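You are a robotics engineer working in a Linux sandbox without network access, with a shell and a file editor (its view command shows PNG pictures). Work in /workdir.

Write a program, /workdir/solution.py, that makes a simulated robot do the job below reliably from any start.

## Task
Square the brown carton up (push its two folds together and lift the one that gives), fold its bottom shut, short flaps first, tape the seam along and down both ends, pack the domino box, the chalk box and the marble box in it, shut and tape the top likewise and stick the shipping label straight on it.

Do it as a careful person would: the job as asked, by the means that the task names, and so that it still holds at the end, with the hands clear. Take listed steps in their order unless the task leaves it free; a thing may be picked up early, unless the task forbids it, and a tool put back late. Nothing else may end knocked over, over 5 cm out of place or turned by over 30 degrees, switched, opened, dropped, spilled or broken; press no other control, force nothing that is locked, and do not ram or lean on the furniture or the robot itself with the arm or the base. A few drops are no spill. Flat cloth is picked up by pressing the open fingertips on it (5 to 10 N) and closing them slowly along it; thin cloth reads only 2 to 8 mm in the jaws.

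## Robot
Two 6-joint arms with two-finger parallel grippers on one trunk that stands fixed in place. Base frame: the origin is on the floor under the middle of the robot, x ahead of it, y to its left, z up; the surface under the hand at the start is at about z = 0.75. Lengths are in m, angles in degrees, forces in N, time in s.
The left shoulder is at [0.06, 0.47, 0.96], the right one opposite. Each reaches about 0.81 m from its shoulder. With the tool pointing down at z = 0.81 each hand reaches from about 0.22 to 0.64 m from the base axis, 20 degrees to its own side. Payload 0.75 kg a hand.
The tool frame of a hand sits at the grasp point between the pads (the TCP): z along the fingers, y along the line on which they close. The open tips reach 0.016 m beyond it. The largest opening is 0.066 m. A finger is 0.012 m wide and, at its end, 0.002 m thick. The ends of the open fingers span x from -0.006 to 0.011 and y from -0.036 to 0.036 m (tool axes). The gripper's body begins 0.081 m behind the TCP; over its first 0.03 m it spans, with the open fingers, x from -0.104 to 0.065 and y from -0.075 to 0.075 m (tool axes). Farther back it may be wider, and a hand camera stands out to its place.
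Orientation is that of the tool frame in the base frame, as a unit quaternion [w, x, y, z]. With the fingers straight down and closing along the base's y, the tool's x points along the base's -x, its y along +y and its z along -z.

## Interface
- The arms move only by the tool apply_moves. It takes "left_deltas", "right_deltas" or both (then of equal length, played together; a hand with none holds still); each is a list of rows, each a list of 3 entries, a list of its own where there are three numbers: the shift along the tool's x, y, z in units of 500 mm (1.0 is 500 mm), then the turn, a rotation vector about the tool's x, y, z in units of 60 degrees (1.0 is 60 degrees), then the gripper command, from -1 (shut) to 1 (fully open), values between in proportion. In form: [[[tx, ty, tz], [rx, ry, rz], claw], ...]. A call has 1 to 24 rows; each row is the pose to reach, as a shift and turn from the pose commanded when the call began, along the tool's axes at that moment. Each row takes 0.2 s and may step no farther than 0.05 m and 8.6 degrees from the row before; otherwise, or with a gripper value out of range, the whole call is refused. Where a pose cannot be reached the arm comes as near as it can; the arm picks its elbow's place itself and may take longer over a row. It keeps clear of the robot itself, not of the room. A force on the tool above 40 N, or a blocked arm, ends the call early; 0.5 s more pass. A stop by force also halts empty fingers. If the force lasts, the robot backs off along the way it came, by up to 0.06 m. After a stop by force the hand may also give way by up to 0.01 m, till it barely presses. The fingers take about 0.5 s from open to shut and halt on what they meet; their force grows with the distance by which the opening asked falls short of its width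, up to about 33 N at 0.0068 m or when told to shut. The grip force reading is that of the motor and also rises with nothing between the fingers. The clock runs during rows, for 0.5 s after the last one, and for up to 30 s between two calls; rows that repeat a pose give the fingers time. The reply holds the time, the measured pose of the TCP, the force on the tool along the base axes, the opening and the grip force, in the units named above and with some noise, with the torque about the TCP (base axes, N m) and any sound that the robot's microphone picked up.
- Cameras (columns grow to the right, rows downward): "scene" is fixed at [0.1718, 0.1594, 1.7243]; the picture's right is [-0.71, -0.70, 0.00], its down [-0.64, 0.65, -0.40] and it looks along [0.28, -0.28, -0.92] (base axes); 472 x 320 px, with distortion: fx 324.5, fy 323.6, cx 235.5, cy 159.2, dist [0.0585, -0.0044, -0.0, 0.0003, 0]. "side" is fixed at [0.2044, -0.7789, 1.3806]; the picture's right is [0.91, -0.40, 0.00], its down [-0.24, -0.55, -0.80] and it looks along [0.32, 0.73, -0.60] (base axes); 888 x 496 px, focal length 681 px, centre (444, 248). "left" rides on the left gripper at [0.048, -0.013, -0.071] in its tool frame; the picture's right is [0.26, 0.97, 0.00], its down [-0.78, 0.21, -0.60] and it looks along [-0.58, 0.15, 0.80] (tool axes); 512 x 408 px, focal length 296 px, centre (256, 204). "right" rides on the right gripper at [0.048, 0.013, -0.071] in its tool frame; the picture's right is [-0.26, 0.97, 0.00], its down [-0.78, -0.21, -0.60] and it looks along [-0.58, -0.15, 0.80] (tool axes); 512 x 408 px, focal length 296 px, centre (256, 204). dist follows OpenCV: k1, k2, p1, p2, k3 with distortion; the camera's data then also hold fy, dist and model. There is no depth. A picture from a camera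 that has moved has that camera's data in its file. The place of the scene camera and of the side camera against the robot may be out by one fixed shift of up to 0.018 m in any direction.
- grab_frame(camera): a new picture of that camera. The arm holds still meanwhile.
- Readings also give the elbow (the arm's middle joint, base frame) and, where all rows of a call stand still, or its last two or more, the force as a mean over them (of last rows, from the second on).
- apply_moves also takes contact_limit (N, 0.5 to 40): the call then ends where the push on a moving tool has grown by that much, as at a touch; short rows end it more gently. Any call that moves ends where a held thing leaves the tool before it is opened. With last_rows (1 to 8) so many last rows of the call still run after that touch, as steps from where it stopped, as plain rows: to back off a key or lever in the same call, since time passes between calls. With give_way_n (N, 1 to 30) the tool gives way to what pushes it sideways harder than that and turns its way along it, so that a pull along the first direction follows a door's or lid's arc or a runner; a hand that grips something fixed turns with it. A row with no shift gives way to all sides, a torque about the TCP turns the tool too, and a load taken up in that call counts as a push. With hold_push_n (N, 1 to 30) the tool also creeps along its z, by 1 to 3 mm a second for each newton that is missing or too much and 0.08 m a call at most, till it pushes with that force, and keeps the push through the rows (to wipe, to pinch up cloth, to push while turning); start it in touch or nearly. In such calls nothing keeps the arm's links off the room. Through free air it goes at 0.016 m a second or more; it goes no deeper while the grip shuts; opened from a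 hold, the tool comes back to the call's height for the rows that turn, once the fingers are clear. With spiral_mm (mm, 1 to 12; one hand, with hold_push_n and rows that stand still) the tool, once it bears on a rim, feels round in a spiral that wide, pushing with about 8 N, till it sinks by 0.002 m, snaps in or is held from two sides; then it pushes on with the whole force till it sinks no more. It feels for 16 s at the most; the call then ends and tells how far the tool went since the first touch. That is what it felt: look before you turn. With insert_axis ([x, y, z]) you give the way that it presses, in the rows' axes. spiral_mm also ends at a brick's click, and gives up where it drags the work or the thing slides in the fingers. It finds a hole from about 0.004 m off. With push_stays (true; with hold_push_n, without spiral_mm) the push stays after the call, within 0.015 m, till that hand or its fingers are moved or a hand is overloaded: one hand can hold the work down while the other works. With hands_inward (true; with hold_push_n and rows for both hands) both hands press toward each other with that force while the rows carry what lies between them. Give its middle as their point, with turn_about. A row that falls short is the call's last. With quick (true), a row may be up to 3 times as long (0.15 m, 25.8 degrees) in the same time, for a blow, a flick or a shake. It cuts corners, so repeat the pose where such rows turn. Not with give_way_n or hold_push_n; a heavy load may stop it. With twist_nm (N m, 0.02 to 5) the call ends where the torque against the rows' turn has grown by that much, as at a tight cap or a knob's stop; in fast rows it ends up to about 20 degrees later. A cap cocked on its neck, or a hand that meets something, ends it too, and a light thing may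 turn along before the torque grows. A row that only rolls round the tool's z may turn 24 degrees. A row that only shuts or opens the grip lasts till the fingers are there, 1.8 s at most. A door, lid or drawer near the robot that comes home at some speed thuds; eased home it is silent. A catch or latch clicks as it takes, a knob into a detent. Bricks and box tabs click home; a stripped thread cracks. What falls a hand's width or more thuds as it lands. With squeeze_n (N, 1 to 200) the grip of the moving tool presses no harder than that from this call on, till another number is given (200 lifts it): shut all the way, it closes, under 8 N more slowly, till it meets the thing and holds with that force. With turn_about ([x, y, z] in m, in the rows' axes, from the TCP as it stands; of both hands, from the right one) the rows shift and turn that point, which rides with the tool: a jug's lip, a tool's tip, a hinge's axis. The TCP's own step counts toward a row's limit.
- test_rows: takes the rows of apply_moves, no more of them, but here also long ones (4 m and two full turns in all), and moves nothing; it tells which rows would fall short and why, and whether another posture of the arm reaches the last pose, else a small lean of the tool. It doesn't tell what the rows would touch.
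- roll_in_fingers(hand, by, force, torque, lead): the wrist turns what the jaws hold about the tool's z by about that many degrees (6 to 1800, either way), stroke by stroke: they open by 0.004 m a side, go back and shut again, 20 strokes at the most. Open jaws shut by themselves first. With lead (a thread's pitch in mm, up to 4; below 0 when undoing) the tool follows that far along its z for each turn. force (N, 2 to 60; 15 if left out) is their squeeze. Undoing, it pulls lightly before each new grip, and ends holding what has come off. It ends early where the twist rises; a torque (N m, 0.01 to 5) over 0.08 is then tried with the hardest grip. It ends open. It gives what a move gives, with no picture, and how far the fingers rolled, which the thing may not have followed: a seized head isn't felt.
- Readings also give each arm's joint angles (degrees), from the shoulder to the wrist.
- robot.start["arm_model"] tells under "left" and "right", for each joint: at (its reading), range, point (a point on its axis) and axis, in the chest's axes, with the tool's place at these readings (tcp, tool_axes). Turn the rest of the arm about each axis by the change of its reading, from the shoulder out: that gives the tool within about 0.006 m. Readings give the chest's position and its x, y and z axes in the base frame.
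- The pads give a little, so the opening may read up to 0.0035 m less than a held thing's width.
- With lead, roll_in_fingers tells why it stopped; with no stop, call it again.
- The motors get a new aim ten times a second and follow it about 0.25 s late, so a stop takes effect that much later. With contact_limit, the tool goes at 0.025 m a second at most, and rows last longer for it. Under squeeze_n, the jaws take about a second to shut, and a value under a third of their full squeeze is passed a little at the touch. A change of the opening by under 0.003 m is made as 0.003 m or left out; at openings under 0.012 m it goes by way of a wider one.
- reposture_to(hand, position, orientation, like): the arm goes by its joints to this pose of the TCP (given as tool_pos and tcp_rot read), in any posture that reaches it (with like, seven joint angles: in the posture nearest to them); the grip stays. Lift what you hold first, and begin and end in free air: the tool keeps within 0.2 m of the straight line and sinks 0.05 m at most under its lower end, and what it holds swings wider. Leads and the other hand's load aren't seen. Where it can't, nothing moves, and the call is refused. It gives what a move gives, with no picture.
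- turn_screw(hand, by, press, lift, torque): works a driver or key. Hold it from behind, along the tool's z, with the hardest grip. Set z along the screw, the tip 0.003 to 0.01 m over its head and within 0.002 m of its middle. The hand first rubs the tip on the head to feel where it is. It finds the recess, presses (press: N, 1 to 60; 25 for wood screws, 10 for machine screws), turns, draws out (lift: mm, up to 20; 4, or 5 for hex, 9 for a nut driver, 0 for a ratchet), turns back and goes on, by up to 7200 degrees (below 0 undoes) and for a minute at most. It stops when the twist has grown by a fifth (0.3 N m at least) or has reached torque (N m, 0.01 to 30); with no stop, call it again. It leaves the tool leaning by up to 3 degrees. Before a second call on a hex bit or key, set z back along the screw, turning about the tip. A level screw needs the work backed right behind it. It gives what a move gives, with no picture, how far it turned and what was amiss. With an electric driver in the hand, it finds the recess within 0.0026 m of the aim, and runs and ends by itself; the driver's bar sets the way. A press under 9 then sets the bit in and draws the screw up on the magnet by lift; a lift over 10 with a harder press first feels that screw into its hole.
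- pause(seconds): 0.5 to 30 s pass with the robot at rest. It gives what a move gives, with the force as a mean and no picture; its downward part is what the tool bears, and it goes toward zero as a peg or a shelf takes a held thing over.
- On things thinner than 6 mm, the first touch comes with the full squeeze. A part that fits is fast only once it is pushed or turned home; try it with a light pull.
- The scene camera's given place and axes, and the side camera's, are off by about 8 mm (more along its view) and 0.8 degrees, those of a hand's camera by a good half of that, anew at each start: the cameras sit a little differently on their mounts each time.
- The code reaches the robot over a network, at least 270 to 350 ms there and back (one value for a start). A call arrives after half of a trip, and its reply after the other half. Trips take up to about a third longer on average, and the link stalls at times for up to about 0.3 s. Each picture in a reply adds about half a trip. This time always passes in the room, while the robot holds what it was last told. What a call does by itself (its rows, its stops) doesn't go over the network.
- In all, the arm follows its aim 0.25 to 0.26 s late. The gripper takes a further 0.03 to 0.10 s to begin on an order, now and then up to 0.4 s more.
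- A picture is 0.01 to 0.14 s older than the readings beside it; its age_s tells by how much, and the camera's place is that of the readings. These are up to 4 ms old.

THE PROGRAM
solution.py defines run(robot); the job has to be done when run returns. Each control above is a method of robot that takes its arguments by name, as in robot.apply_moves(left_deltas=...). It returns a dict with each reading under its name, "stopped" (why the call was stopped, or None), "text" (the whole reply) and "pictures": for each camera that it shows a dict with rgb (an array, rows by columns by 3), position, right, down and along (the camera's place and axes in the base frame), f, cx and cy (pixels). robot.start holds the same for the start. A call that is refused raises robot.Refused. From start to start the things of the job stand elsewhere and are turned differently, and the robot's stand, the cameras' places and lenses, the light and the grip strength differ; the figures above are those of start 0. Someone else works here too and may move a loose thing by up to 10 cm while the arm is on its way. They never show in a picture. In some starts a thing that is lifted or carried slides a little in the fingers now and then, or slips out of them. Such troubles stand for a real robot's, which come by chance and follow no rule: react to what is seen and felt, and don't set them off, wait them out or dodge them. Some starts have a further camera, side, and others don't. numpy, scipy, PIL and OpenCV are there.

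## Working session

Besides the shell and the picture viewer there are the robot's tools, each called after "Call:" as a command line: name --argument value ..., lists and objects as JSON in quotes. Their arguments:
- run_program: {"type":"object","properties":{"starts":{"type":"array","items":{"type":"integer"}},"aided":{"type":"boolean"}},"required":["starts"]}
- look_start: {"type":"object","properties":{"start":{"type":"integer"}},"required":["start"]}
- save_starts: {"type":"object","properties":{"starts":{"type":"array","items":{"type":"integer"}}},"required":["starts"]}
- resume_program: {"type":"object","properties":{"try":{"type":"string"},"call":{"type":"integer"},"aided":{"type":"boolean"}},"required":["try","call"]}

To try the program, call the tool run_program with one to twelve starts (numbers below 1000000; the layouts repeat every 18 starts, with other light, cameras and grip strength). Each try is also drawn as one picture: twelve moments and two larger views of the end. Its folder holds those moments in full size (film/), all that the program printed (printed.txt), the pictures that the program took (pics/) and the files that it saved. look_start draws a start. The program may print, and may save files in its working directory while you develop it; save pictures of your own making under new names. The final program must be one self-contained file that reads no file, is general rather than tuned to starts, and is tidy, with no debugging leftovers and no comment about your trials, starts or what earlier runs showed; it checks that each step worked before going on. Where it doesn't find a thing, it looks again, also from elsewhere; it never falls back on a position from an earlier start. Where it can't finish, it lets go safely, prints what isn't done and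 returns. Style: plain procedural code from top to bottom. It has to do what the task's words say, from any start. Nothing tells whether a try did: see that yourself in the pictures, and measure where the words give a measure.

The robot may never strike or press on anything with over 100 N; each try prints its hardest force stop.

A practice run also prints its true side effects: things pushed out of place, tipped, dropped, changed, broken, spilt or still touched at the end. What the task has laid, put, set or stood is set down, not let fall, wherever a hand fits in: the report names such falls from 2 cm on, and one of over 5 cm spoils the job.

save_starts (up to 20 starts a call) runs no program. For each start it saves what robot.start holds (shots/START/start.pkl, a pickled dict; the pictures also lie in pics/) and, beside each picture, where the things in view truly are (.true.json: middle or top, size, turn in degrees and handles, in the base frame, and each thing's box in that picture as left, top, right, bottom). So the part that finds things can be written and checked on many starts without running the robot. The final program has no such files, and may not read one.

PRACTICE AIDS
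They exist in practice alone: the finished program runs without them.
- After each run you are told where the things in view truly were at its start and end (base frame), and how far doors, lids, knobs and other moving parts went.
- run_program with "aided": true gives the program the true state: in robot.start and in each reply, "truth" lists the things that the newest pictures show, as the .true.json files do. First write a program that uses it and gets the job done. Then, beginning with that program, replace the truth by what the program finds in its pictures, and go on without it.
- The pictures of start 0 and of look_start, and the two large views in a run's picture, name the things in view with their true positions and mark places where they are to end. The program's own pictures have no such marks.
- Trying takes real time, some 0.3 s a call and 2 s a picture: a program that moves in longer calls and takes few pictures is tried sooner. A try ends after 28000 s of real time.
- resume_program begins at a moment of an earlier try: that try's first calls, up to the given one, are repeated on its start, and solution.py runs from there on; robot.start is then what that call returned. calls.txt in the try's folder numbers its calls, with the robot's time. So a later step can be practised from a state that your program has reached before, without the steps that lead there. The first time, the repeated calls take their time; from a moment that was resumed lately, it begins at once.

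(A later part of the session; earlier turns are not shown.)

```bash
cd /workdir && cat src/c_room.py src/d_vision.py
```

```text
# ---------------------------------------------------------------- room to move

def block(centre, size, R=np.eye(3)):
    return np.array(centre, float), R, np.array(size, float) / 2


def outline(low, high, spacing=0.022):
    """Points along the edges of a box."""
    lines = [np.linspace(a, b, int(abs(b - a) / spacing) + 2) for a, b in zip(low, high)]
    grid = np.stack(np.meshgrid(*lines, indexing='ij'), -1).reshape(-1, 3)
    return grid[((grid == np.array(low)) | (grid == np.array(high))).sum(1) >= 2]


TRUNK = [block([-0.07, 0, 0.80], [0.5, 1.4, 0.06]), block([0, 0, 1.3], [0.07, 0.07, 1.0])]
HOUSING = np.vstack([outline([-0.017, -0.075, -0.097], [0.017, 0.075, -0.078]),
                     outline([0.02, -0.03, -0.092], [0.068, 0.03, -0.068]),
                     outline([-0.104, -0.026, -0.14], [-0.035, 0.026, -0.09]),
                     outline([-0.035, -0.028, -0.24], [0.028, 0.028, -0.1], 0.035)])
FINGER = np.array([[x, y, z] for z, xs, ys in ((0.016, (-0.003, 0.008), (0.002,)), (-0.003, (-0.01, 0.013), (0, 0.01)),
                                               (-0.022, (-0.018, 0.019), (0, 0.018)), (-0.04, (-0.025, 0.025), (0.005, 0.025)),
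                                               (-0.06, (-0.025, 0.025), (0.005, 0.03))) for x in xs for y in ys])
FINGER_ROOT = np.array([[-0.03, 0.0, -0.085], [-0.03, 0.05, -0.085], [0.02, 0.04, -0.05]])
PARKED = {'left': np.array([25.0, -25, 125, 0, 75, 20]), 'right': np.array([25.0, -25, 125, 0, 75, 20])}


def gripper_points(width):
    finger = FINGER + [0, width / 2, 0]
    return np.vstack([finger, finger * [1, -1, 1], HOUSING])


def body(hand, q, grip=None):
    """Points on a hand, its forearm and what it holds, with a radius for each."""
    elbow, wrist, p, R = links(hand, q)
    points = gripper_points(gap(hand) if grip is None else (grip + 1) * 0.033)
    points = p + (points if S[hand]['load'] is None else np.vstack([points, S[hand]['load']])) @ R.T
    return np.vstack([points, np.linspace(wrist, elbow, 9)]), np.r_[np.zeros(len(points)), np.full(9, 0.045)]


def room(*without):
    """The blocks of everything known to stand around."""
    boxes = TRUNK + [block([0.7, 0, S['table'] - 0.05], [1.2, 2, 0.1])] * ('table' not in without)
    return boxes + [box for name in S['things'] if name not in without for box in shape_at(name)[1]]


def clearance(solid, boxes):
    """The smallest distance of a body from the blocks; below zero where it is in one."""
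    centres, axes, halves = map(np.array, zip(*boxes))
    d = np.abs((solid[0] - centres[:, None]) @ axes) - halves[:, None]
    return float((np.linalg.norm(np.maximum(d, 0), axis=-1) + np.minimum(d.max(-1), 0) - solid[1]).min())


def apart(a, b):
    return float((cdist(a[0], b[0]) - a[1][:, None] - b[1]).min())


def joint_way(hand, poses, first):
    """Joint angles along the poses, beginning in the posture nearest to `first`; None where there is no such way."""
    way, q = [], first
    for target in poses:
        q = inverse(hand, target[0], target[1], near=q, margin=4)
        if q is None or (way and np.abs(q - way[-1]).max() > 110):
            return None
        way.append(q)
    return np.array(way)


def ease(way):
    """Degrees that a way keeps from the joints' ends and from a straight wrist or elbow."""
    return float(min((way - LIMITS[:, 0]).min(), (LIMITS[:, 1] - way).min(), np.abs(way[:, 4]).min() - 12,
                     way[:, 2].min() - 25))


def postures(hand, poses):
    """The ways along the poses with the wrist bent either way."""
    ways = {bend: joint_way(hand, poses, np.array([0, 0, 0, 0, 900 * bend, 0])) for bend in (1, -1)}
    return [way for bend, way in ways.items() if way is not None and (bend * way[:, 4] > 12).all()]


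def effort(a, b):
    """About the seconds that it takes from one set of joint angles to another."""
    return np.linalg.norm((a - b) * [1.4, 1.4, 1.2, 0.7, 0.9, 0.7], axis=-1) / 40


def rate(hand, poses, boxes, wanted=0.02):
    """The best posture for a list of poses: what speaks against it (infinite if it cannot be done), and its joint angles."""
    best = np.inf, None
    for way in postures(hand, poses):
        free = min(clearance(body(hand, q, target[2] if len(target) > 2 else None), boxes) for q, target in zip(way, poses))
        cost = (4 * ramp(ease(way), 16, -8) ** 2 + 6 * max(0, 1 - free / wanted) ** 2 + 0.04 * effort(way[0], S[hand]['aim'])
                + 0.2 * (way[0, 4] * S[hand]['aim'][4] < 0))
        if free > 0 and cost < best[0]:
            best = cost, way
    return best


def choose(hand, options, poses_of, boxes, wanted=0.02):
    """Out of (cost, option) pairs the option whose poses suit the arm best, with its joint angles."""
    best = np.inf, None, None
    for price, option in sorted(options, key=lambda pair: pair[0]):
        if price < best[0]:
            cost, way = rate(hand, poses_of(option), boxes, wanted)
            best = min(best, (price + cost, option, way), key=lambda entry: entry[0])
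    if best[2] is None:
        raise Failed(f'the {hand} arm has no room or no reach')
    return best[1:]


def route(hand, goal, grip, without):
    """Joint angles to pass on a free way to the goal; None if there is none. The wrist flips only by itself."""
    start, boxes, other = S[hand]['aim'], room(*without), body(OTHER[hand], joints(OTHER[hand]))

    def free(q):
        solid = body(hand, q, grip)
        return min(clearance(solid, boxes), apart(solid, other) - 0.01)

    def passable(a, b):
        return all(free(q) > min(0.03, *(room_there + 0.05 * effort(q, end) for end, room_there in ends)) - 0.004
                   for q in np.linspace(a, b, int(effort(a, b) * 14) + 2))

    ends, nodes, flips = [(q, free(q)) for q in (start, goal)], [start, goal], []
    if start[4] * goal[4] > 0 and passable(start, goal):
        return [goal]
    for q in (start, goal):
        p, R = forward(hand, q)
        nodes += [inverse(hand, p + by * far, R, q, 6) for by in (Z, -R[:, 2], Z - R[:, 2]) for far in (0.05, 0.11)]
    nodes = nodes[:2] + [q for q in nodes[2:] if q is not None and abs(q[4]) > 16]
    random = np.random.default_rng(0)
    for k in range(500):
        q = start + (goal - start) * random.uniform() + random.normal([0, -15, 5, 0, 0, 0], 12 + k / 15)
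        q = np.clip(q, LIMITS[:, 0] + 12, LIMITS[:, 1] - 12)
        q[4] = 18 if start[4] * goal[4] < 0 and k % 2 else q[4]
        if len(nodes) < 120 and abs(q[4]) >= 18 and q[2] > 35 and free(q) > 0.04:
            flips += [len(nodes)] if q[4] == 18 else []
            nodes += [q, q * [1, 1, 1, 1, -1, 1]] if q[4] == 18 else [q]
    nodes = np.array(nodes)
    cost = np.where(nodes[:, None, 4] * nodes[:, 4] > 0, effort(nodes[:, None], nodes) + 0.3, 0)
    for k in flips:
        cost[k, k + 1] = cost[k + 1, k] = 1
    passed = set()
    for _ in range(600):
        before, path = dijkstra(cost, indices=0, return_predecessors=True)[1], [1]
        if before[1] < 0:
            return None
        while path[0]:
            path.insert(0, before[path[0]])
        for a, b in zip(path, path[1:]):
            if (a, b) not in passed and not passable(nodes[a], nodes[b]):
                cost[a, b] = cost[b, a] = 0
                break
            passed.add((a, b))
        else:
            return list(nodes[path[1:]])


def travel(hand, goal, grip=None, without=(), step=0.04):
    """Take an arm to the joint angles `goal`, clear of everything known."""
    for _ in range(3):
        way = route(hand, goal, grip, without)
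        if way is None:
            raise Failed(f'the {hand} arm finds no free way')
        if swing_joints(hand, way, grip, step) and np.abs(joints(hand) - goal).max() < 12:
            return
        sync(hand)
    raise Failed(f'the {hand} arm is held up on its way')


def park(hand):
    travel(hand, PARKED[hand])


def make_room(hand, way):
    """Park the other arm if it stands near the way of this one."""
    other = body(OTHER[hand], joints(OTHER[hand]))
    if min(apart(body(hand, q), other) for q in way) < 0.05:
        park(OTHER[hand])


# ---------------------------------------------------------------- fitting shapes to pictures

def line_edges(*corners, piece=0.02):
    """A chain of straight lines cut into short pieces: an array of (start, end)."""
    chains = [np.linspace(a, b, int(norm(np.subtract(b, a)) / piece + 0.7) + 1) for a, b in zip(corners, corners[1:])]
    return np.concatenate([np.stack([chain[:-1], chain[1:]], 1) for chain in chains])


def ring_edges(centre, radius, count):
    points = centre + radius * np.array([heading(a) for a in np.linspace(0, 360, count + 1)])
    return np.stack([points[:-1], points[1:]], 1)


def block_edges(box):
    centre, R, half = box
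    pieces = []
    for k in range(3):
        line = np.linspace(-half[k], half[k], int(half[k] * 100 + 0.63) + 1)[:, None] * R[:, k]
        for i, j in ((1, 1), (1, -1), (-1, 1), (-1, -1)):
            points = centre + line + i * half[k - 1] * R[:, k - 1] + j * half[k - 2] * R[:, k - 2]
            pieces.append(np.stack([points[:-1], points[1:]], 1))
    return np.concatenate(pieces)


def shape_of(blocks):
    """A shape is an array of edge pieces with a list of the blocks that fill it."""
    return np.concatenate([block_edges(box) for box in blocks]), list(blocks)


def moved(shape, p, R):
    return p + shape[0] @ R.T, [(p + R @ centre, R @ axes, half) for centre, axes, half in shape[1]]


def hidden(eye, points, blocks):
    """Which points are hidden from the eye by the blocks."""
    out = np.zeros(len(points), bool)
    for centre, R, half in blocks:
        start, way = (eye - centre) @ R, (points - eye) @ R + 1e-9
        a, b = (0.0004 - half - start) / way, (half - 0.0004 - start) / way
        near, far = np.minimum(a, b).max(1), np.maximum(a, b).min(1)
        out |= (near < far) & (near < 1) & (far > 0)
    return out


def free_view(shot):
    """The pixels of a picture that show neither the hand's own fingers, nor the other arm, nor a load."""
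    if 'free' not in shot:
        free = np.zeros(shot['rgb'].shape[:2], np.uint8)
        free[3:-3, 3:-3] = 1
        for points in shot['masks']:
            points = points[(points - shot['p']) @ shot['R'][:, 2] > 0.008]
            if len(points) > 2:
                hull = cv2.convexHull(np.clip(project(shot, points), -3000, 3000).astype(np.int32))
                cv2.fillConvexPoly(free, hull, 0)
                cv2.polylines(free, [hull], True, 0, 16)
        shot['free'] = free
    return shot['free']


def slopes(shot, blur):
    """The colour steps across the picture's columns and rows, as relative changes."""
    level = np.log(shot['rgb'].astype(np.float32) + 25)
    level = cv2.GaussianBlur(level + 1.5 * (level - level.mean(2, keepdims=True)), (0, 0), blur)
    return [cv2.Sobel(level, cv2.CV_32F, *way, ksize=1) * 1.25 * (blur + 0.5) for way in ((1, 0), (0, 1))]


def sample(image, pixels):
    flat = pixels.reshape(-1, 2).astype(np.float32)
    padded = np.resize(flat, (len(flat) // 1000 + 1, 1000, 2))
    values = cv2.remap(image, padded, None, cv2.INTER_LINEAR).reshape(padded.size // 2, -1)
    return values[:len(flat)].reshape(pixels.shape[:-1] + values.shape[1:])


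def edge_strength(shot, steps, ends, samples=4, most=1.0):
    """How clearly each piece with these ends (..., 2, 2) lies on an edge of the picture, and how much it counts."""
    along = ends[..., 1, :] - ends[..., 0, :]
    length = np.linalg.norm(along, axis=-1) + 1e-6
    pixels = ends[..., :1, :] + (np.arange(samples)[:, None] + 0.5) / samples * along[..., None, :]
    right, down = (sample(image, pixels).mean(-2) for image in steps)
    step = np.linalg.norm(right * along[..., 1:] - down * along[..., :1], axis=-1) / length
    seen = sample(free_view(shot), pixels).min((-1, -2)) * np.minimum(length / 10, 1)
    return (np.log1p(np.minimum(step, most) / 0.03) - 0.7) * seen, seen


def in_sight(shot, shape, others=()):
    middle = shape[0].mean(1)
    return ~hidden(shot['p'], middle, [*shape[1], *others]) & ((middle - shot['p']) @ shot['R'][:, 2] > 0.03)


def best_shots(shots, shape, count):
    """The pictures that show most of a shape."""
    def shown(shot):
        ends = project(shot, shape[0][in_sight(shot, shape)])
        return (sample(free_view(shot), ends).min((1, 2)) * np.linalg.norm(ends[:, 1] - ends[:, 0], axis=1) ** 0.5).sum()
    return sorted(shots, key=shown, reverse=True)[:count] if len(shots) > count else shots


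def distinct(found, keep, angle):
    """The best few places out of (score, x, y, yaw) that differ from each other."""
    best = []
    for _, x, y, yaw in sorted(found, reverse=True):
        if len(best) < keep and all(np.hypot(x - b[0], y - b[1]) > 0.025 or abs(wrap(yaw - b[2])) > angle for b in best):
            best.append((x, y, yaw))
    return best


def edge_places(shots, model, guess, yaws, reach, keep, bare=0.0):
    """The likeliest places of a model within `reach` of a guess and with so much bare table round, going by its edges."""
    line = np.arange(-reach, reach + 0.001, 0.008)
    grid = np.stack(np.meshgrid(line, line, [0], indexing='ij'), -1).reshape(-1, 3)
    grid = grid[bare_round(guess[:3] + grid) >= bare] if bare else grid
    steps, found = [slopes(shot, 3.5) for shot in shots], []
    for yaw in yaws:
        shape, score = model(np.r_[guess[:3], yaw, guess[4:]]), np.zeros(len(grid))
        for shot, step in zip(shots, steps):
            seen = in_sight(shot, shape)
            pieces = shape[0][seen][::1 + seen.sum() // 90]
            if len(pieces):
                ends = project(shot, grid[:, None, None] + pieces).astype(np.float32)
                score += edge_strength(shot, step, ends, 1, 0.25)[0].sum(1) * seen.sum() / len(pieces)
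        found += [(score[k], *(guess[:2] + grid[k, :2]), yaw) for k in np.argsort(-score)[:12]]
    return [np.r_[x, y, guess[2], yaw, guess[4:]] for x, y, yaw in distinct(found, keep, 14)]


def coloured(shot, hue):
    """How well each pixel agrees with a hue in degrees, or with white for None."""
    tone, depth, light = np.moveaxis(cv2.cvtColor(shot['rgb'].astype(np.float32) / 255, cv2.COLOR_RGB2HSV), 2, 0)
    if hue is None:
        return ramp(depth, 0.22, 0.12) * ramp(light, 0.55, 0.7)
    width = 20 if abs(wrap(hue - 20)) < 30 else 32
    return ramp(np.abs(wrap(tone - hue)), width, width / 2) * ramp(depth, 0.12, 0.22) * ramp(light, 0.1, 0.2)


CELL = 0.004
CELLS = np.stack(np.meshgrid(np.arange(0.1, 0.9, CELL), np.arange(-0.85, 0.65, CELL), indexing='ij'), -1)


def bare_round(points):
    """How far the table is bare, or covered by the carton alone, round each point."""
    cells = np.clip(np.round((points[..., :2] - CELLS[0, 0]) / CELL).astype(int), 0, np.array(CELLS.shape[:2]) - 1)
    return S['bare'][cells[..., 0], cells[..., 1]]


def colour_map(shots, hue, z):
    """How well each cell of the level z agrees with a hue, mostly by the pictures that show it steeply and near."""
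    points = np.dstack([CELLS, np.full(CELLS.shape[:2], z)])
    total, count = np.zeros(CELLS.shape[:2]), np.full(CELLS.shape[:2], 0.15)
    for shot in shots:
        pixels = project(shot, points)
        sight = points - shot['p']
        seen = sample(free_view(shot), pixels)[..., 0] * (sight @ shot['R'][:, 2] > 0.03)
        seen = seen * sight[..., 2] ** 2 / (sight ** 2).sum(-1) ** 2
        total, count = total + seen * sample(coloured(shot, hue), pixels)[..., 0], count + seen
    return total / count


def colour_places(shots, hue, z, patches, yaws, keep):
    """The likeliest (x, y, yaw) of a thing whose top at the level z has patches (x, y, length, width) of a hue."""
    picture_of, found = colour_map(shots, hue, z), []
    line = np.arange(-55, 56) * CELL
    around = np.stack(np.meshgrid(line, line, indexing='ij'), -1)
    for yaw in yaws:
        local = around @ about_z(yaw)[:2, :2]
        outside = np.array([(np.abs(local - patch[:2]) - np.divide(patch[2:], 2)).max(-1) for patch in patches])
        inner, rim = outside.min(0) < 0, (outside.min(0) > 0.014) & (outside[0] < 0.034)
        score = cv2.filter2D(picture_of, -1, inner / inner.sum() - 2.5 * rim / rim.sum(), borderType=cv2.BORDER_CONSTANT)
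        peaks = (score > 0.12) & (score == cv2.dilate(score, np.ones((9, 9), np.uint8)))
        found += [(value, *cell, yaw) for value, cell in zip(score[peaks], CELLS[peaks])]
    return distinct(found, keep, 180)


def refine(shots, model, guess, steps, others=(), blurs=(3, 1.6, 1.2, 0.9)):
    """Adjust the parameters of a model that have a step, till its edges lie on the pictures' edges.

    Gives the parameters, the edges' mean strength and their total strength."""
    x, steps = np.array(guess, float), np.diag(steps)[np.nonzero(steps)]
    random, size = np.random.default_rng(0), len(steps)
    for blur in blurs:
        shape, offsets, tables, weights, rates = model(x), np.arange(-15, 16) * blur * 0.4, [], [], []
        changed = np.array([model(x + step)[0].mean(1) for step in steps])
        for shot in shots:
            seen = in_sight(shot, shape, others)
            ends = project(shot, shape[0][seen])
            normal = (ends[:, 1] - ends[:, 0])[:, ::-1] * [1, -1]
            normal /= np.linalg.norm(normal, axis=1)[:, None] + 1e-9
            table, weight = edge_strength(shot, slopes(shot, blur), ends[:, None] + offsets[:, None, None] * normal[:, None, None])
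            rate_of = ((project(shot, changed[:, seen]) - project(shot, shape[0][seen].mean(1))) * normal).sum(-1)
            used = weight[:, 15] > 0
            tables, weights, rates = tables + [table[used]], weights + [weight[used, 15]], rates + [rate_of[:, used]]
        table, rates, kept = np.vstack(tables), np.hstack(rates) / (blur * 0.4), np.zeros((1, size))
        for spread in (blur + 1.5) * 0.82 ** np.arange(20):
            moves = (random.uniform(size=(160, size)) < 3 / size) * random.normal(0, spread, (160, size))
            trials = np.vstack([kept, kept[random.integers(len(kept), size=160)] + moves])
            at = np.clip(15 + trials @ rates, 0, 29.999)
            row, low = np.arange(len(table)), at.astype(int)
            total = (table[row, low] * (1 + low - at) + table[row, low + 1] * (at - low)).sum(1)
            order = np.argsort(0.02 * (trials ** 2).sum(1) - total)
            kept = trials[order[:2 + int(4 * spread)]]
        x = x + kept[0] @ steps
    return x, float(total[order[0]] / max(np.hstack(weights).sum(), 12)), float(total[order[0]])
```

```bash
cd /workdir && cat src/e_things.py src/f_look.py src/g_square.py
```

```text
# ---------------------------------------------------------------- the things of the job

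BOARD = 0.006       # the thickness of the boards that things lie on
WOOD = 32           # the hue of the table and of card
ITEMS = {'domino box': (0.14, 0.05, 0.034), 'chalk box': (0.09, 0.054, 0.028), 'marble box': (0.055, 0.055, 0.045)}
LABEL = np.array([0.057, 0.038, 0.075])         # half its length, half its width, its height on the feeder
ROLL, ROLLER, HANDLE = np.array([[0, 0, 0.029], [0.104, -0.06, 0.029], [-0.127, -0.0255, 0.029]])      # on the lying gun


def rectangle(x0, x1, y0, y1, z):
    return line_edges((x0, y0, z), (x1, y0, z), (x1, y1, z), (x0, y1, z), (x0, y0, z))


SHAPES = {name: shape_of([block(Z * size[2] / 2, size)]) for name, size in ITEMS.items()}
SHAPES['label'] = (np.concatenate([rectangle(-LABEL[0], LABEL[0], -LABEL[1], LABEL[1], LABEL[2]),
                                   rectangle(-0.024, 0.082, -0.057, 0.057, 0.073)[::2]]
                                  + [line_edges((x, y * 0.039, 0.074), (x, y * 0.049, 0.074))
                                     for x in (-0.0325, -0.025) for y in (1, -1)]),
                   [block([0.03, 0, 0.0365], [0.106, 0.116, 0.073]), block([-0.028, 0, 0.072], [0.058, 0.076, 0.002])])
SHAPES['gun'] = (np.concatenate([block_edges(block(HANDLE, [0.13, 0.0215, 0.027])), ring_edges(ROLL + Z * 0.023, 0.0545, 24),
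                                 ring_edges(ROLL + Z * 0.023, 0.038, 20), ring_edges(ROLLER + Z * 0.023, 0.013, 8)]),
                 [block(HANDLE, [0.13, 0.0215, 0.027]), block(ROLLER - Z * 0.004, [0.026, 0.026, 0.05])]
                 + [block(ROLL - Z * 0.004, [0.1, 0.042, 0.05], about_z(a)) for a in (0, 45, 90, 135)])
SHAPES['stand'] = shape_of([block(about_y(30) @ [0.002, 0, 0.1535], [0.004, 0.425, 0.307], about_y(30))])
TOPS = {        # hue, height, patches of that hue, the turn after which these look alike, and after which the thing does
    'domino box': (124, 0.034, [(0, 0, 0.14, 0.05)], 180, 180),
    'chalk box': (214, 0.028, [(0, 0, 0.09, 0.054)], 180, 180),
    'marble box': (272, 0.045, [(0, 0, 0.055, 0.055)], 90, 90),
    'label': (None, LABEL[2], [(0, 0, 0.114, 0.076)], 180, 360),
    'gun': (0, 0.047, [(0, 0, 0.068, 0.068), (*HANDLE[:2], 0.13, 0.024)], 360, 360)}

# A thing's place is (x, y, z, yaw). The carton's goes on: pitch, roll, the angle between its walls, and the
# angles of its flaps (near, far, left, right; upper end first), counted inward from straight.
YAW, PITCH, TILT, SHEAR, NEAR, FAR, LEFT, RIGHT = range(3, 11)
LONG, WIDE, HIGH, FLAP, CARD = 0.11, 0.075, 0.0505, 0.075, 0.0035        # the first three are halves


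def carton_axes(x):
    return about_z(x[YAW]) @ about_y(x[PITCH]) @ turn(X * x[TILT])


def carton_blocks(x):
    """Four walls and eight flaps about the carton's middle, with x along the long walls and z along the folds."""
    side = heading(180 - x[SHEAR])
    out = np.cross(side, Z)
    walls, flaps = [], []
    for end in (1, -1):
        for middle, normal, half, high in ((-X * LONG, -out, WIDE, HIGH - CARD), (X * LONG, out, WIDE, HIGH - CARD),
                                           (side * WIDE, Y, LONG, HIGH), (-side * WIDE, -Y, LONG, HIGH)):
            middle, along, angle = middle + normal * CARD / 2, np.cross(Z, normal), x[NEAR + len(flaps)]
            way = end * Z * cosd(angle) - normal * sind(angle)
            flaps.append(block(middle + end * Z * high + way * FLAP / 2, [CARD, 2 * half - 0.003, FLAP],
                               np.column_stack([np.cross(along, way), along, way])))
            walls.append(block(middle, [CARD, 2 * half, 2 * high], np.column_stack([normal, along, Z])))
    return walls[:4] + flaps


def model_of(name):
    """The function that gives a thing's shape from its place."""
    if name == 'carton':
        return lambda x: moved(shape_of(carton_blocks(x)), x[:3], carton_axes(x))
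    return lambda x: moved(SHAPES[name], x[:3], about_z(x[YAW]))


def shape_at(name):
    return model_of(name)(S['things'][name])


def others_than(name):
    return [box for other in S['things'] if other != name for box in shape_at(other)[1]]


def best_fit(name, shots, guesses, steps):
    """The fit with most edge strength from several guesses: place, mean strength, total strength."""
    model, others = model_of(name), others_than(name)
    fits = [refine(best_shots(shots, model(guess), 6), model, guess, steps, others, (3, 1.6)) for guess in guesses]
    if not fits:
        return None, 0, 0
    x = max(fits, key=lambda fit: fit[1] * fit[2])[0]
    return refine(best_shots(shots, model(x), 6), model, x, steps, others, (1.6, 1.2, 0.9))


def locate(name, shots):
    """Find a box, the label or the gun in pictures. True, with its place noted, if it is there."""
    hue, top, patches, alike, same = TOPS[name]
    z = S['things'][name][2] if name in S['things'] else S['table'] + BOARD
    model, guesses = model_of(name), []
    for x, y, yaw in colour_places(shots, hue, z + top, patches, range(0, alike, 10), 3):
        for guess in np.array([[x, y, z, yaw + more] for more in range(0, same, alike)]):
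            guesses += edge_places(best_shots(shots, model(guess), 4), model, guess, guess[YAW] + np.arange(-24, 25, 4), 0.008, 2)
    x, strength, total = best_fit(name, shots, guesses, [0.001, 0.001, 0.0005, 0.8])
    if strength > 1.9 and total > 30:
        S['things'][name] = x
        return True
    return False


# ---------------------------------------------------------------- looking

def look(hand, point, far=0.3, lean=30, side=None, without=()):
    """A picture of a point from about `far`, `lean` degrees from straight above it, if given toward `side`."""
    other, boxes = body(OTHER[hand], joints(OTHER[hand])), room(*without)
    mount_p, mount_R = S[hand]['mount']
    options = []
    for slant in range(0, 81, 16):
        for azimuth in range(0, 360 if slant else 1, 30):
            way = heading(azimuth) * sind(slant) + Z * cosd(slant)
            sight = np.linspace(point + way * 0.1, point + way * far, 8)
            price = ((slant - lean) / 30) ** 2 + (0 if side is None else 2 * (1 - heading(azimuth) @ side))
            price += 3 * (apart((sight, np.zeros(8)), other) < 0.05) + 3 * (clearance((sight, 0), boxes) < 0.01)
            for roll in range(0, 360, 40):
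                R = axes_zy(-way, heading(roll)) @ turn(X * -12) @ mount_R.T
                for scale in (1, 0.8):
                    target = point + way * far * scale - R @ mount_p, R, 1.0
                    q = inverse(hand, *target[:2], near=S[hand]['aim'], margin=8)
                    if q is not None and apart(body(hand, q, 1.0), other) > 0.05:
                        options.append((price + 3 * (1 - scale) + 0.1 * effort(q, S[hand]['aim']), target))
    _, way = choose(hand, options, lambda target: [target], boxes, 0.04)
    travel(hand, way[0], 1.0)
    return still_picture(hand)


def still_picture(hand):
    """A picture once the arm has come to rest."""
    call('pause', seconds=0.5)
    return picture(hand)


def find(name):
    """Look for a box, the label or the gun: first where it was last seen, then all over the table."""
    hand = 'right' if name == 'gun' else 'left'
    places = [(hand, S['things'].pop(name)[:3] + Z * 0.04)] if name in S['things'] else []
    places += [(h, np.array([x, -SIDE[h] * y, S['table'] + 0.04])) for h in (hand, OTHER[hand])
               for x, y in ((0.45, 0.35), (0.45, 0.6), (0.45, 0.1), (0.3, 0.3), (0.6, 0.3))]
    shots = []
    for hand, point in places:
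        shots.append(look(hand, point, 0.3, 10))
        if locate(name, shots):
            shots.append(look(hand, S['things'][name][:3] + Z * 0.04, 0.24, 20))
            if locate(name, shots[-2:]):
                return
            del S['things'][name]
    raise Failed(f'the {name} was not found')


def find_large(name, shots, guess, yaws, steps, bare=0.0):
    """Find the flat carton or the stand by their edges, with more pictures if need be."""
    model = model_of(name)
    for hand in (*HANDS, None):
        places = edge_places(best_shots(shots, model(guess), 5), model, guess, yaws, 0.18, 5, bare)
        x, strength, total = best_fit(name, shots, places, steps)
        if strength > 0.8 and total > 150:
            S['things'][name] = x
            return
        if hand:
            shots = shots + [look(hand, guess[:3] + Z * 0.05, 0.4)]
    raise Failed(f'the {name} was not found')


def survey():
    """Calibrate the arms and find all things of the job, and the bare part of the table."""
    shots = calibrate()
    S['table'] += float(np.median([S['things'][name][2] - BOARD - S['table'] for name in TOPS if locate(name, shots)] or [0]))
    bare = cv2.morphologyEx((colour_map(shots, WOOD, S['table']) > 0.4).astype(np.uint8), cv2.MORPH_CLOSE, np.ones((3, 3)))
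    S['bare'] = cv2.distanceTransform(bare, cv2.DIST_L2, 3) * CELL
    find_large('stand', shots, np.array([0.7, -0.15, S['table'], 0]), (-8, 0, 8), [0.001, 0.001, 0, 0.4])
    find_large('carton', shots, np.r_[0.42, -0.18, S['table'] + 0.006, 90, 0, 90, 2, np.zeros(8)], range(48, 136, 6),
               [0.001, 0.001, 0, 0.3] + [0] * 11, 0.085)
    for name in TOPS:
        if name not in S['things']:
            find(name)


def flap_angle(shots, x, k, angles):
    """The angle at which one flap of the carton agrees best with the pictures."""
    steps, scores = [slopes(shot, 1.6) for shot in shots], []
    for angle in angles:
        blocks = moved((np.zeros(3), carton_blocks(np.r_[x[:k], angle, x[k + 1:]])), x[:3], carton_axes(x))[1]
        shape = block_edges(blocks[k - NEAR + 4]), blocks
        found = [edge_strength(shot, step, project(shot, shape[0][in_sight(shot, shape)])) for shot, step in zip(shots, steps)]
        scores.append(sum((strength - 0.6 * seen).sum() for strength, seen in found))
    return angles[int(np.argmax(scores))]


def see_carton(hands=HANDS, flaps=(), shear=False, guesses=(), reach=0.12):
    """Look at the carton and correct its place, the angles of the given flaps and, if asked, that of its walls."""
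    model, x = model_of('carton'), S['things']['carton']
    middle = x[:3] + Z * 0.03
    steps = np.r_[0.001, 0.001, 0.0004, 0.4, 0, 0, 0.6 * shear, [1.0 * (k in flaps) for k in range(NEAR, NEAR + 8)]]
    shots = [look(hand, middle, 0.34, 35, unit([-0.3, -SIDE[hand], 0])) for hand in hands]
    for side in (-X, None, None):
        places = [x, *guesses] + (edge_places(shots, model, x, x[YAW] + np.arange(-18, 19, 6), reach, 3) if reach else [])
        found = best_fit('carton', shots, places, steps)[0]
        for k in flaps:
            found[k] = flap_angle(shots, found, k, np.arange(-72, 112, 3))
        found, strength, total = refine(shots, model, found, steps, others_than('carton'), (1.6, 1.2, 0.9))
        if strength > 0.9 and total > 100:
            S['things']['carton'] = found
            return shots
        shots.append(look(hands[len(shots) % len(hands)], middle, 0.4, 10 * len(shots), side))
    raise Failed('the carton was not seen where it should be')


def still_there(name, hands):
    """Check from where the hands are that a thing has not moved, and correct its place. If it has, find it anew."""
    x, model, shots = S['things'][name], model_of(name), [still_picture(hand) for hand in hands]
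    steps = np.r_[0.001, 0.001, 0, 0.4, np.zeros(len(x) - 4)]
    found, strength, _ = best_fit(name, shots, [x], steps)
    rival = best_fit(name, shots, edge_places(shots, model, x, x[YAW] + np.arange(-12, 13, 6), 0.1, 3), steps)[1]
    near = norm(found[:2] - x[:2]) < 0.008 and abs(found[YAW] - x[YAW]) < 5
    if near and strength > max(0.9 if name == 'carton' else 1.6, 0.85 * rival):
        S['things'][name] = found
        return True
    if name == 'carton':
        see_carton()
    else:
        find(name)
    return False


def approach(hand, options, poses_of):
    """Take a hand to the first pose of the option that suits its arm best; the earlier ones are preferred."""
    option, way = choose(hand, [(0.15 * k, option) for k, option in enumerate(options)], poses_of, room('carton'))
    travel(hand, way[0], poses_of(option)[0][2])
    return option


def reach_for(name, hand, options, poses_of):
    """Take a hand to the first pose of the best (cost, option) pair that `options` gives, with the thing in its place."""
    for _ in range(4):
        option, way = choose(hand, options(), poses_of, room(name))
        make_room(hand, way)
        travel(hand, way[0], poses_of(option)[0][2])
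        if still_there(name, [hand]):
            break
    return option


# ---------------------------------------------------------------- squaring the carton up

CORNER = {'left': np.array([-0.003, 0, TIP]), 'right': np.array([0.008, 0, TIP])}      # the tips' edges that face each other


def work_spot():
    """Where the carton is worked on: clear of the robot's base, and on the table in front of the stand."""
    return np.array([max(0.395, S['things']['stand'][0] - 0.335), -0.16, S['table']])


def lying(foot, yaw, angle):
    """The place of the carton that lies on the long wall whose middle is at `foot`."""
    middle = foot - heading(yaw) * WIDE * cosd(angle) + Z * (CARD + WIDE * sind(angle))
    return np.r_[middle, yaw, 0, 90, angle, np.zeros(8)]


def foot_of(x):
    return np.r_[(x[:3] + heading(x[YAW]) * WIDE * cosd(x[SHEAR]))[:2], S['table']]


def on_fold(hand, foot, yaw, angle, grasp, out=0.0, up=0.0, force=0.0):
    """A hand's pose on its fold of the lying carton. The left one presses along the table, the right one toward it.

    At first the left tip stands on the table and meets the lower layer, while the right one leans over the upper layer."""
    u, (aside, lean, slant, spin) = heading(yaw), grasp
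    foot = foot - np.cross(u, Z) * aside
    if hand == 'left':
        lean += (47 - lean) * ramp(angle, 45, 84)
        R = turn(u * -slant * ramp(angle, 84, 45)) @ axes_zx(-Z * cosd(lean) - u * sind(lean), u) @ about_z(spin * ramp(angle, 70, 35))
        point = foot + u * (LONG + out + 0.002 * ramp(angle, 40, 70)) + Z * (0.01 * sind(lean) + 0.003 * ramp(angle, 24, 34) + up)
        return (*placed(point, R, CORNER[hand]), -1.0, -u * force - Z * 4 * ramp(angle, 30, 20) * (up == 0))
    part, wall = ramp(angle, 30, 70), Z * sind(angle) - u * cosd(angle)
    lean = 8 + 20 * part
    point = foot - u * (LONG + out + 0.009 * part) + wall * 2 * WIDE + Z * (0.001 * part - 0.001 + up)
    push = force * unit(u * LONG - wall * WIDE) - wall * force * ramp(angle, 60, 82) * ramp(angle, 160, 100)
    return (*placed(point, axes_zx(-u * sind(lean) - Z * cosd(lean), u), CORNER[hand]), claw(0.03), push)


def opening(x, angle, plan, **how):
    """Both hands' poses while the carton opens and is steered to the plan's goal, where it lies across the table."""
    goal, grasp = plan
    part = ramp(angle, max(x[SHEAR], 30), 80)
    yaw = x[YAW] + part * (90 - x[YAW])
    fold = (1 - part) * (foot_of(x) + heading(x[YAW]) * (LONG + 0.005)) + part * (goal + Y * LONG)
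    return {hand: on_fold(hand, fold - heading(yaw) * LONG, yaw, angle, grasp, **how) for hand in HANDS}


def ready(x, plan, up):
    """Both hands' poses beside the folds."""
    return dict(left=opening(x, x[SHEAR], plan, up=up)['left'], right=opening(x, x[SHEAR], plan, up=up, out=0.011)['right'])


def plan_opening(x):
    """Where to take the carton and how to set the left hand on it; and the arms' first joint angles."""
    boxes, best = room('carton', 'table'), (np.inf, None, None)
    grasps = list(product((0, 0.025, -0.025), (6, 15, 22), (0, 12, 24, 36), (0, 30, -30, 60, -60)))
    goals = [np.array([work_spot()[0] + far, (x[1] + work_spot()[1]) / 2 + aside, S['table']])
             for far in (0.025, -0.005) for aside in (0, 0.025, -0.025, 0.05, -0.05)]
    for goal in goals:
        bent = model_of('carton')(lying(goal, 90, 135))[0].mean(1)
        crowded = 6 * ramp(clearance((bent, 0), boxes), 0.03, -0.01) ** 2 + 8 * norm(goal - goals[0])
        for grasp in grasps:
            price, plan = crowded + np.abs(np.subtract(grasp, [0, 15, 0, 0])) @ [16, 0.03, 0.02, 0.012], (goal, grasp)
            if price < best[0]:
                poses = [ready(x, plan, up) for up in (0.07, 0)]
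                poses += [opening(x, angle, plan) for angle in (30, 45, 60, 72, 84)]
                rated = {'left': rate('left', [both['left'] for both in poses], boxes, 0.012),
                         'right': rate('right', [both['right'] for both in poses + [opening(x, 135, plan)]], boxes, 0.012)}
                best = min(best, (price + rated['left'][0] + rated['right'][0], plan, rated), key=lambda entry: entry[0])
    check(best[1], 'the hands cannot get at the folds of the carton')
    return best[1], {hand: way[0] for hand, (_, way) in best[2].items()}


def overbend(foot, yaw, grasp, start, goal):
    """Bend the walls on past square with the right hand and hold them there, so that they stay square."""
    def bent(angle, force=7.5, **how):
        return dict(right=on_fold('right', foot, yaw, angle, grasp, force=force, **how))

    sweep(bent, start, goal, 4, hold=1)
    call('pause', seconds=8)
    sweep(lambda a: bent(a, 6 * ramp(a, goal - 45, goal), up=0.012 * ramp(a, goal - 10, goal - 40),
                         out=0.012 * ramp(a, goal - 25, goal - 55)), goal, 72, 5)
    shift('right', Z * 0.05)


def open_carton():
    """Push the folds together and lift the right one. False if it stays flat."""
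    for _ in range(3):
        x = S['things']['carton']
        plan, first = plan_opening(x)
        for hand in HANDS:
            travel(hand, first[hand], ready(x, plan, 0)[hand][2])
        if still_there('carton', HANDS):
            break
    x = S['things']['carton']
    move(**ready(x, plan, 0.012), step=0.02)
    move(**ready(x, plan, 0), step=0.003, hold=1)

    def holds(angle):
        """Whether the tips are as far apart as the folds at this angle."""
        left, right = (pose(hand)[0] + pose(hand)[1] @ CORNER[hand] for hand in HANDS)
        return abs(norm(left - right) - 2 * norm(X * LONG + heading(angle) * WIDE)) < 0.007

    first = x[SHEAR]
    for angle, force in ((first, 1), (first, 9), (7, 14), (8, 21), (16, 20), (28, 15)):
        move(**opening(x, max(angle, first), plan, force=force), step=0.003, hold=1)
        if force > 1 and not holds(max(angle, first)):
            move(**opening(x, first, plan, force=5), step=0.008)
            move(**opening(x, first, plan, out=0.008, up=0.005), step=0.006)
            move(**ready(x, plan, 0.07))
            return False
    sweep(lambda angle: opening(x, angle, plan, force=14 - 8 * ramp(angle, 35, 80)), max(28, first), 84, 3, hold=1)
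    S['things']['carton'] = lying(plan[0], 90, 90)
    shift('left', Y * 0.012 + Z * 0.02, step=0.008)
    shift('left', Y * 0.07 + Z * 0.17)
    overbend(plan[0], 90, plan[1], 84, 135)
    return True


def square_up():
    for _ in range(4):
        open_carton()
        x = S['things']['carton']
        see_carton(shear=True, guesses=[lying(foot_of(x), x[YAW], angle) for angle in (2, 20, 40, 60, 76, 104)])
        x = S['things']['carton']
        if x[SHEAR] > 60:
            return
        S['things']['carton'] = lying(foot_of(x), x[YAW], x[SHEAR] if x[SHEAR] > 8 else 2)
    raise Failed('the carton does not come square')
```

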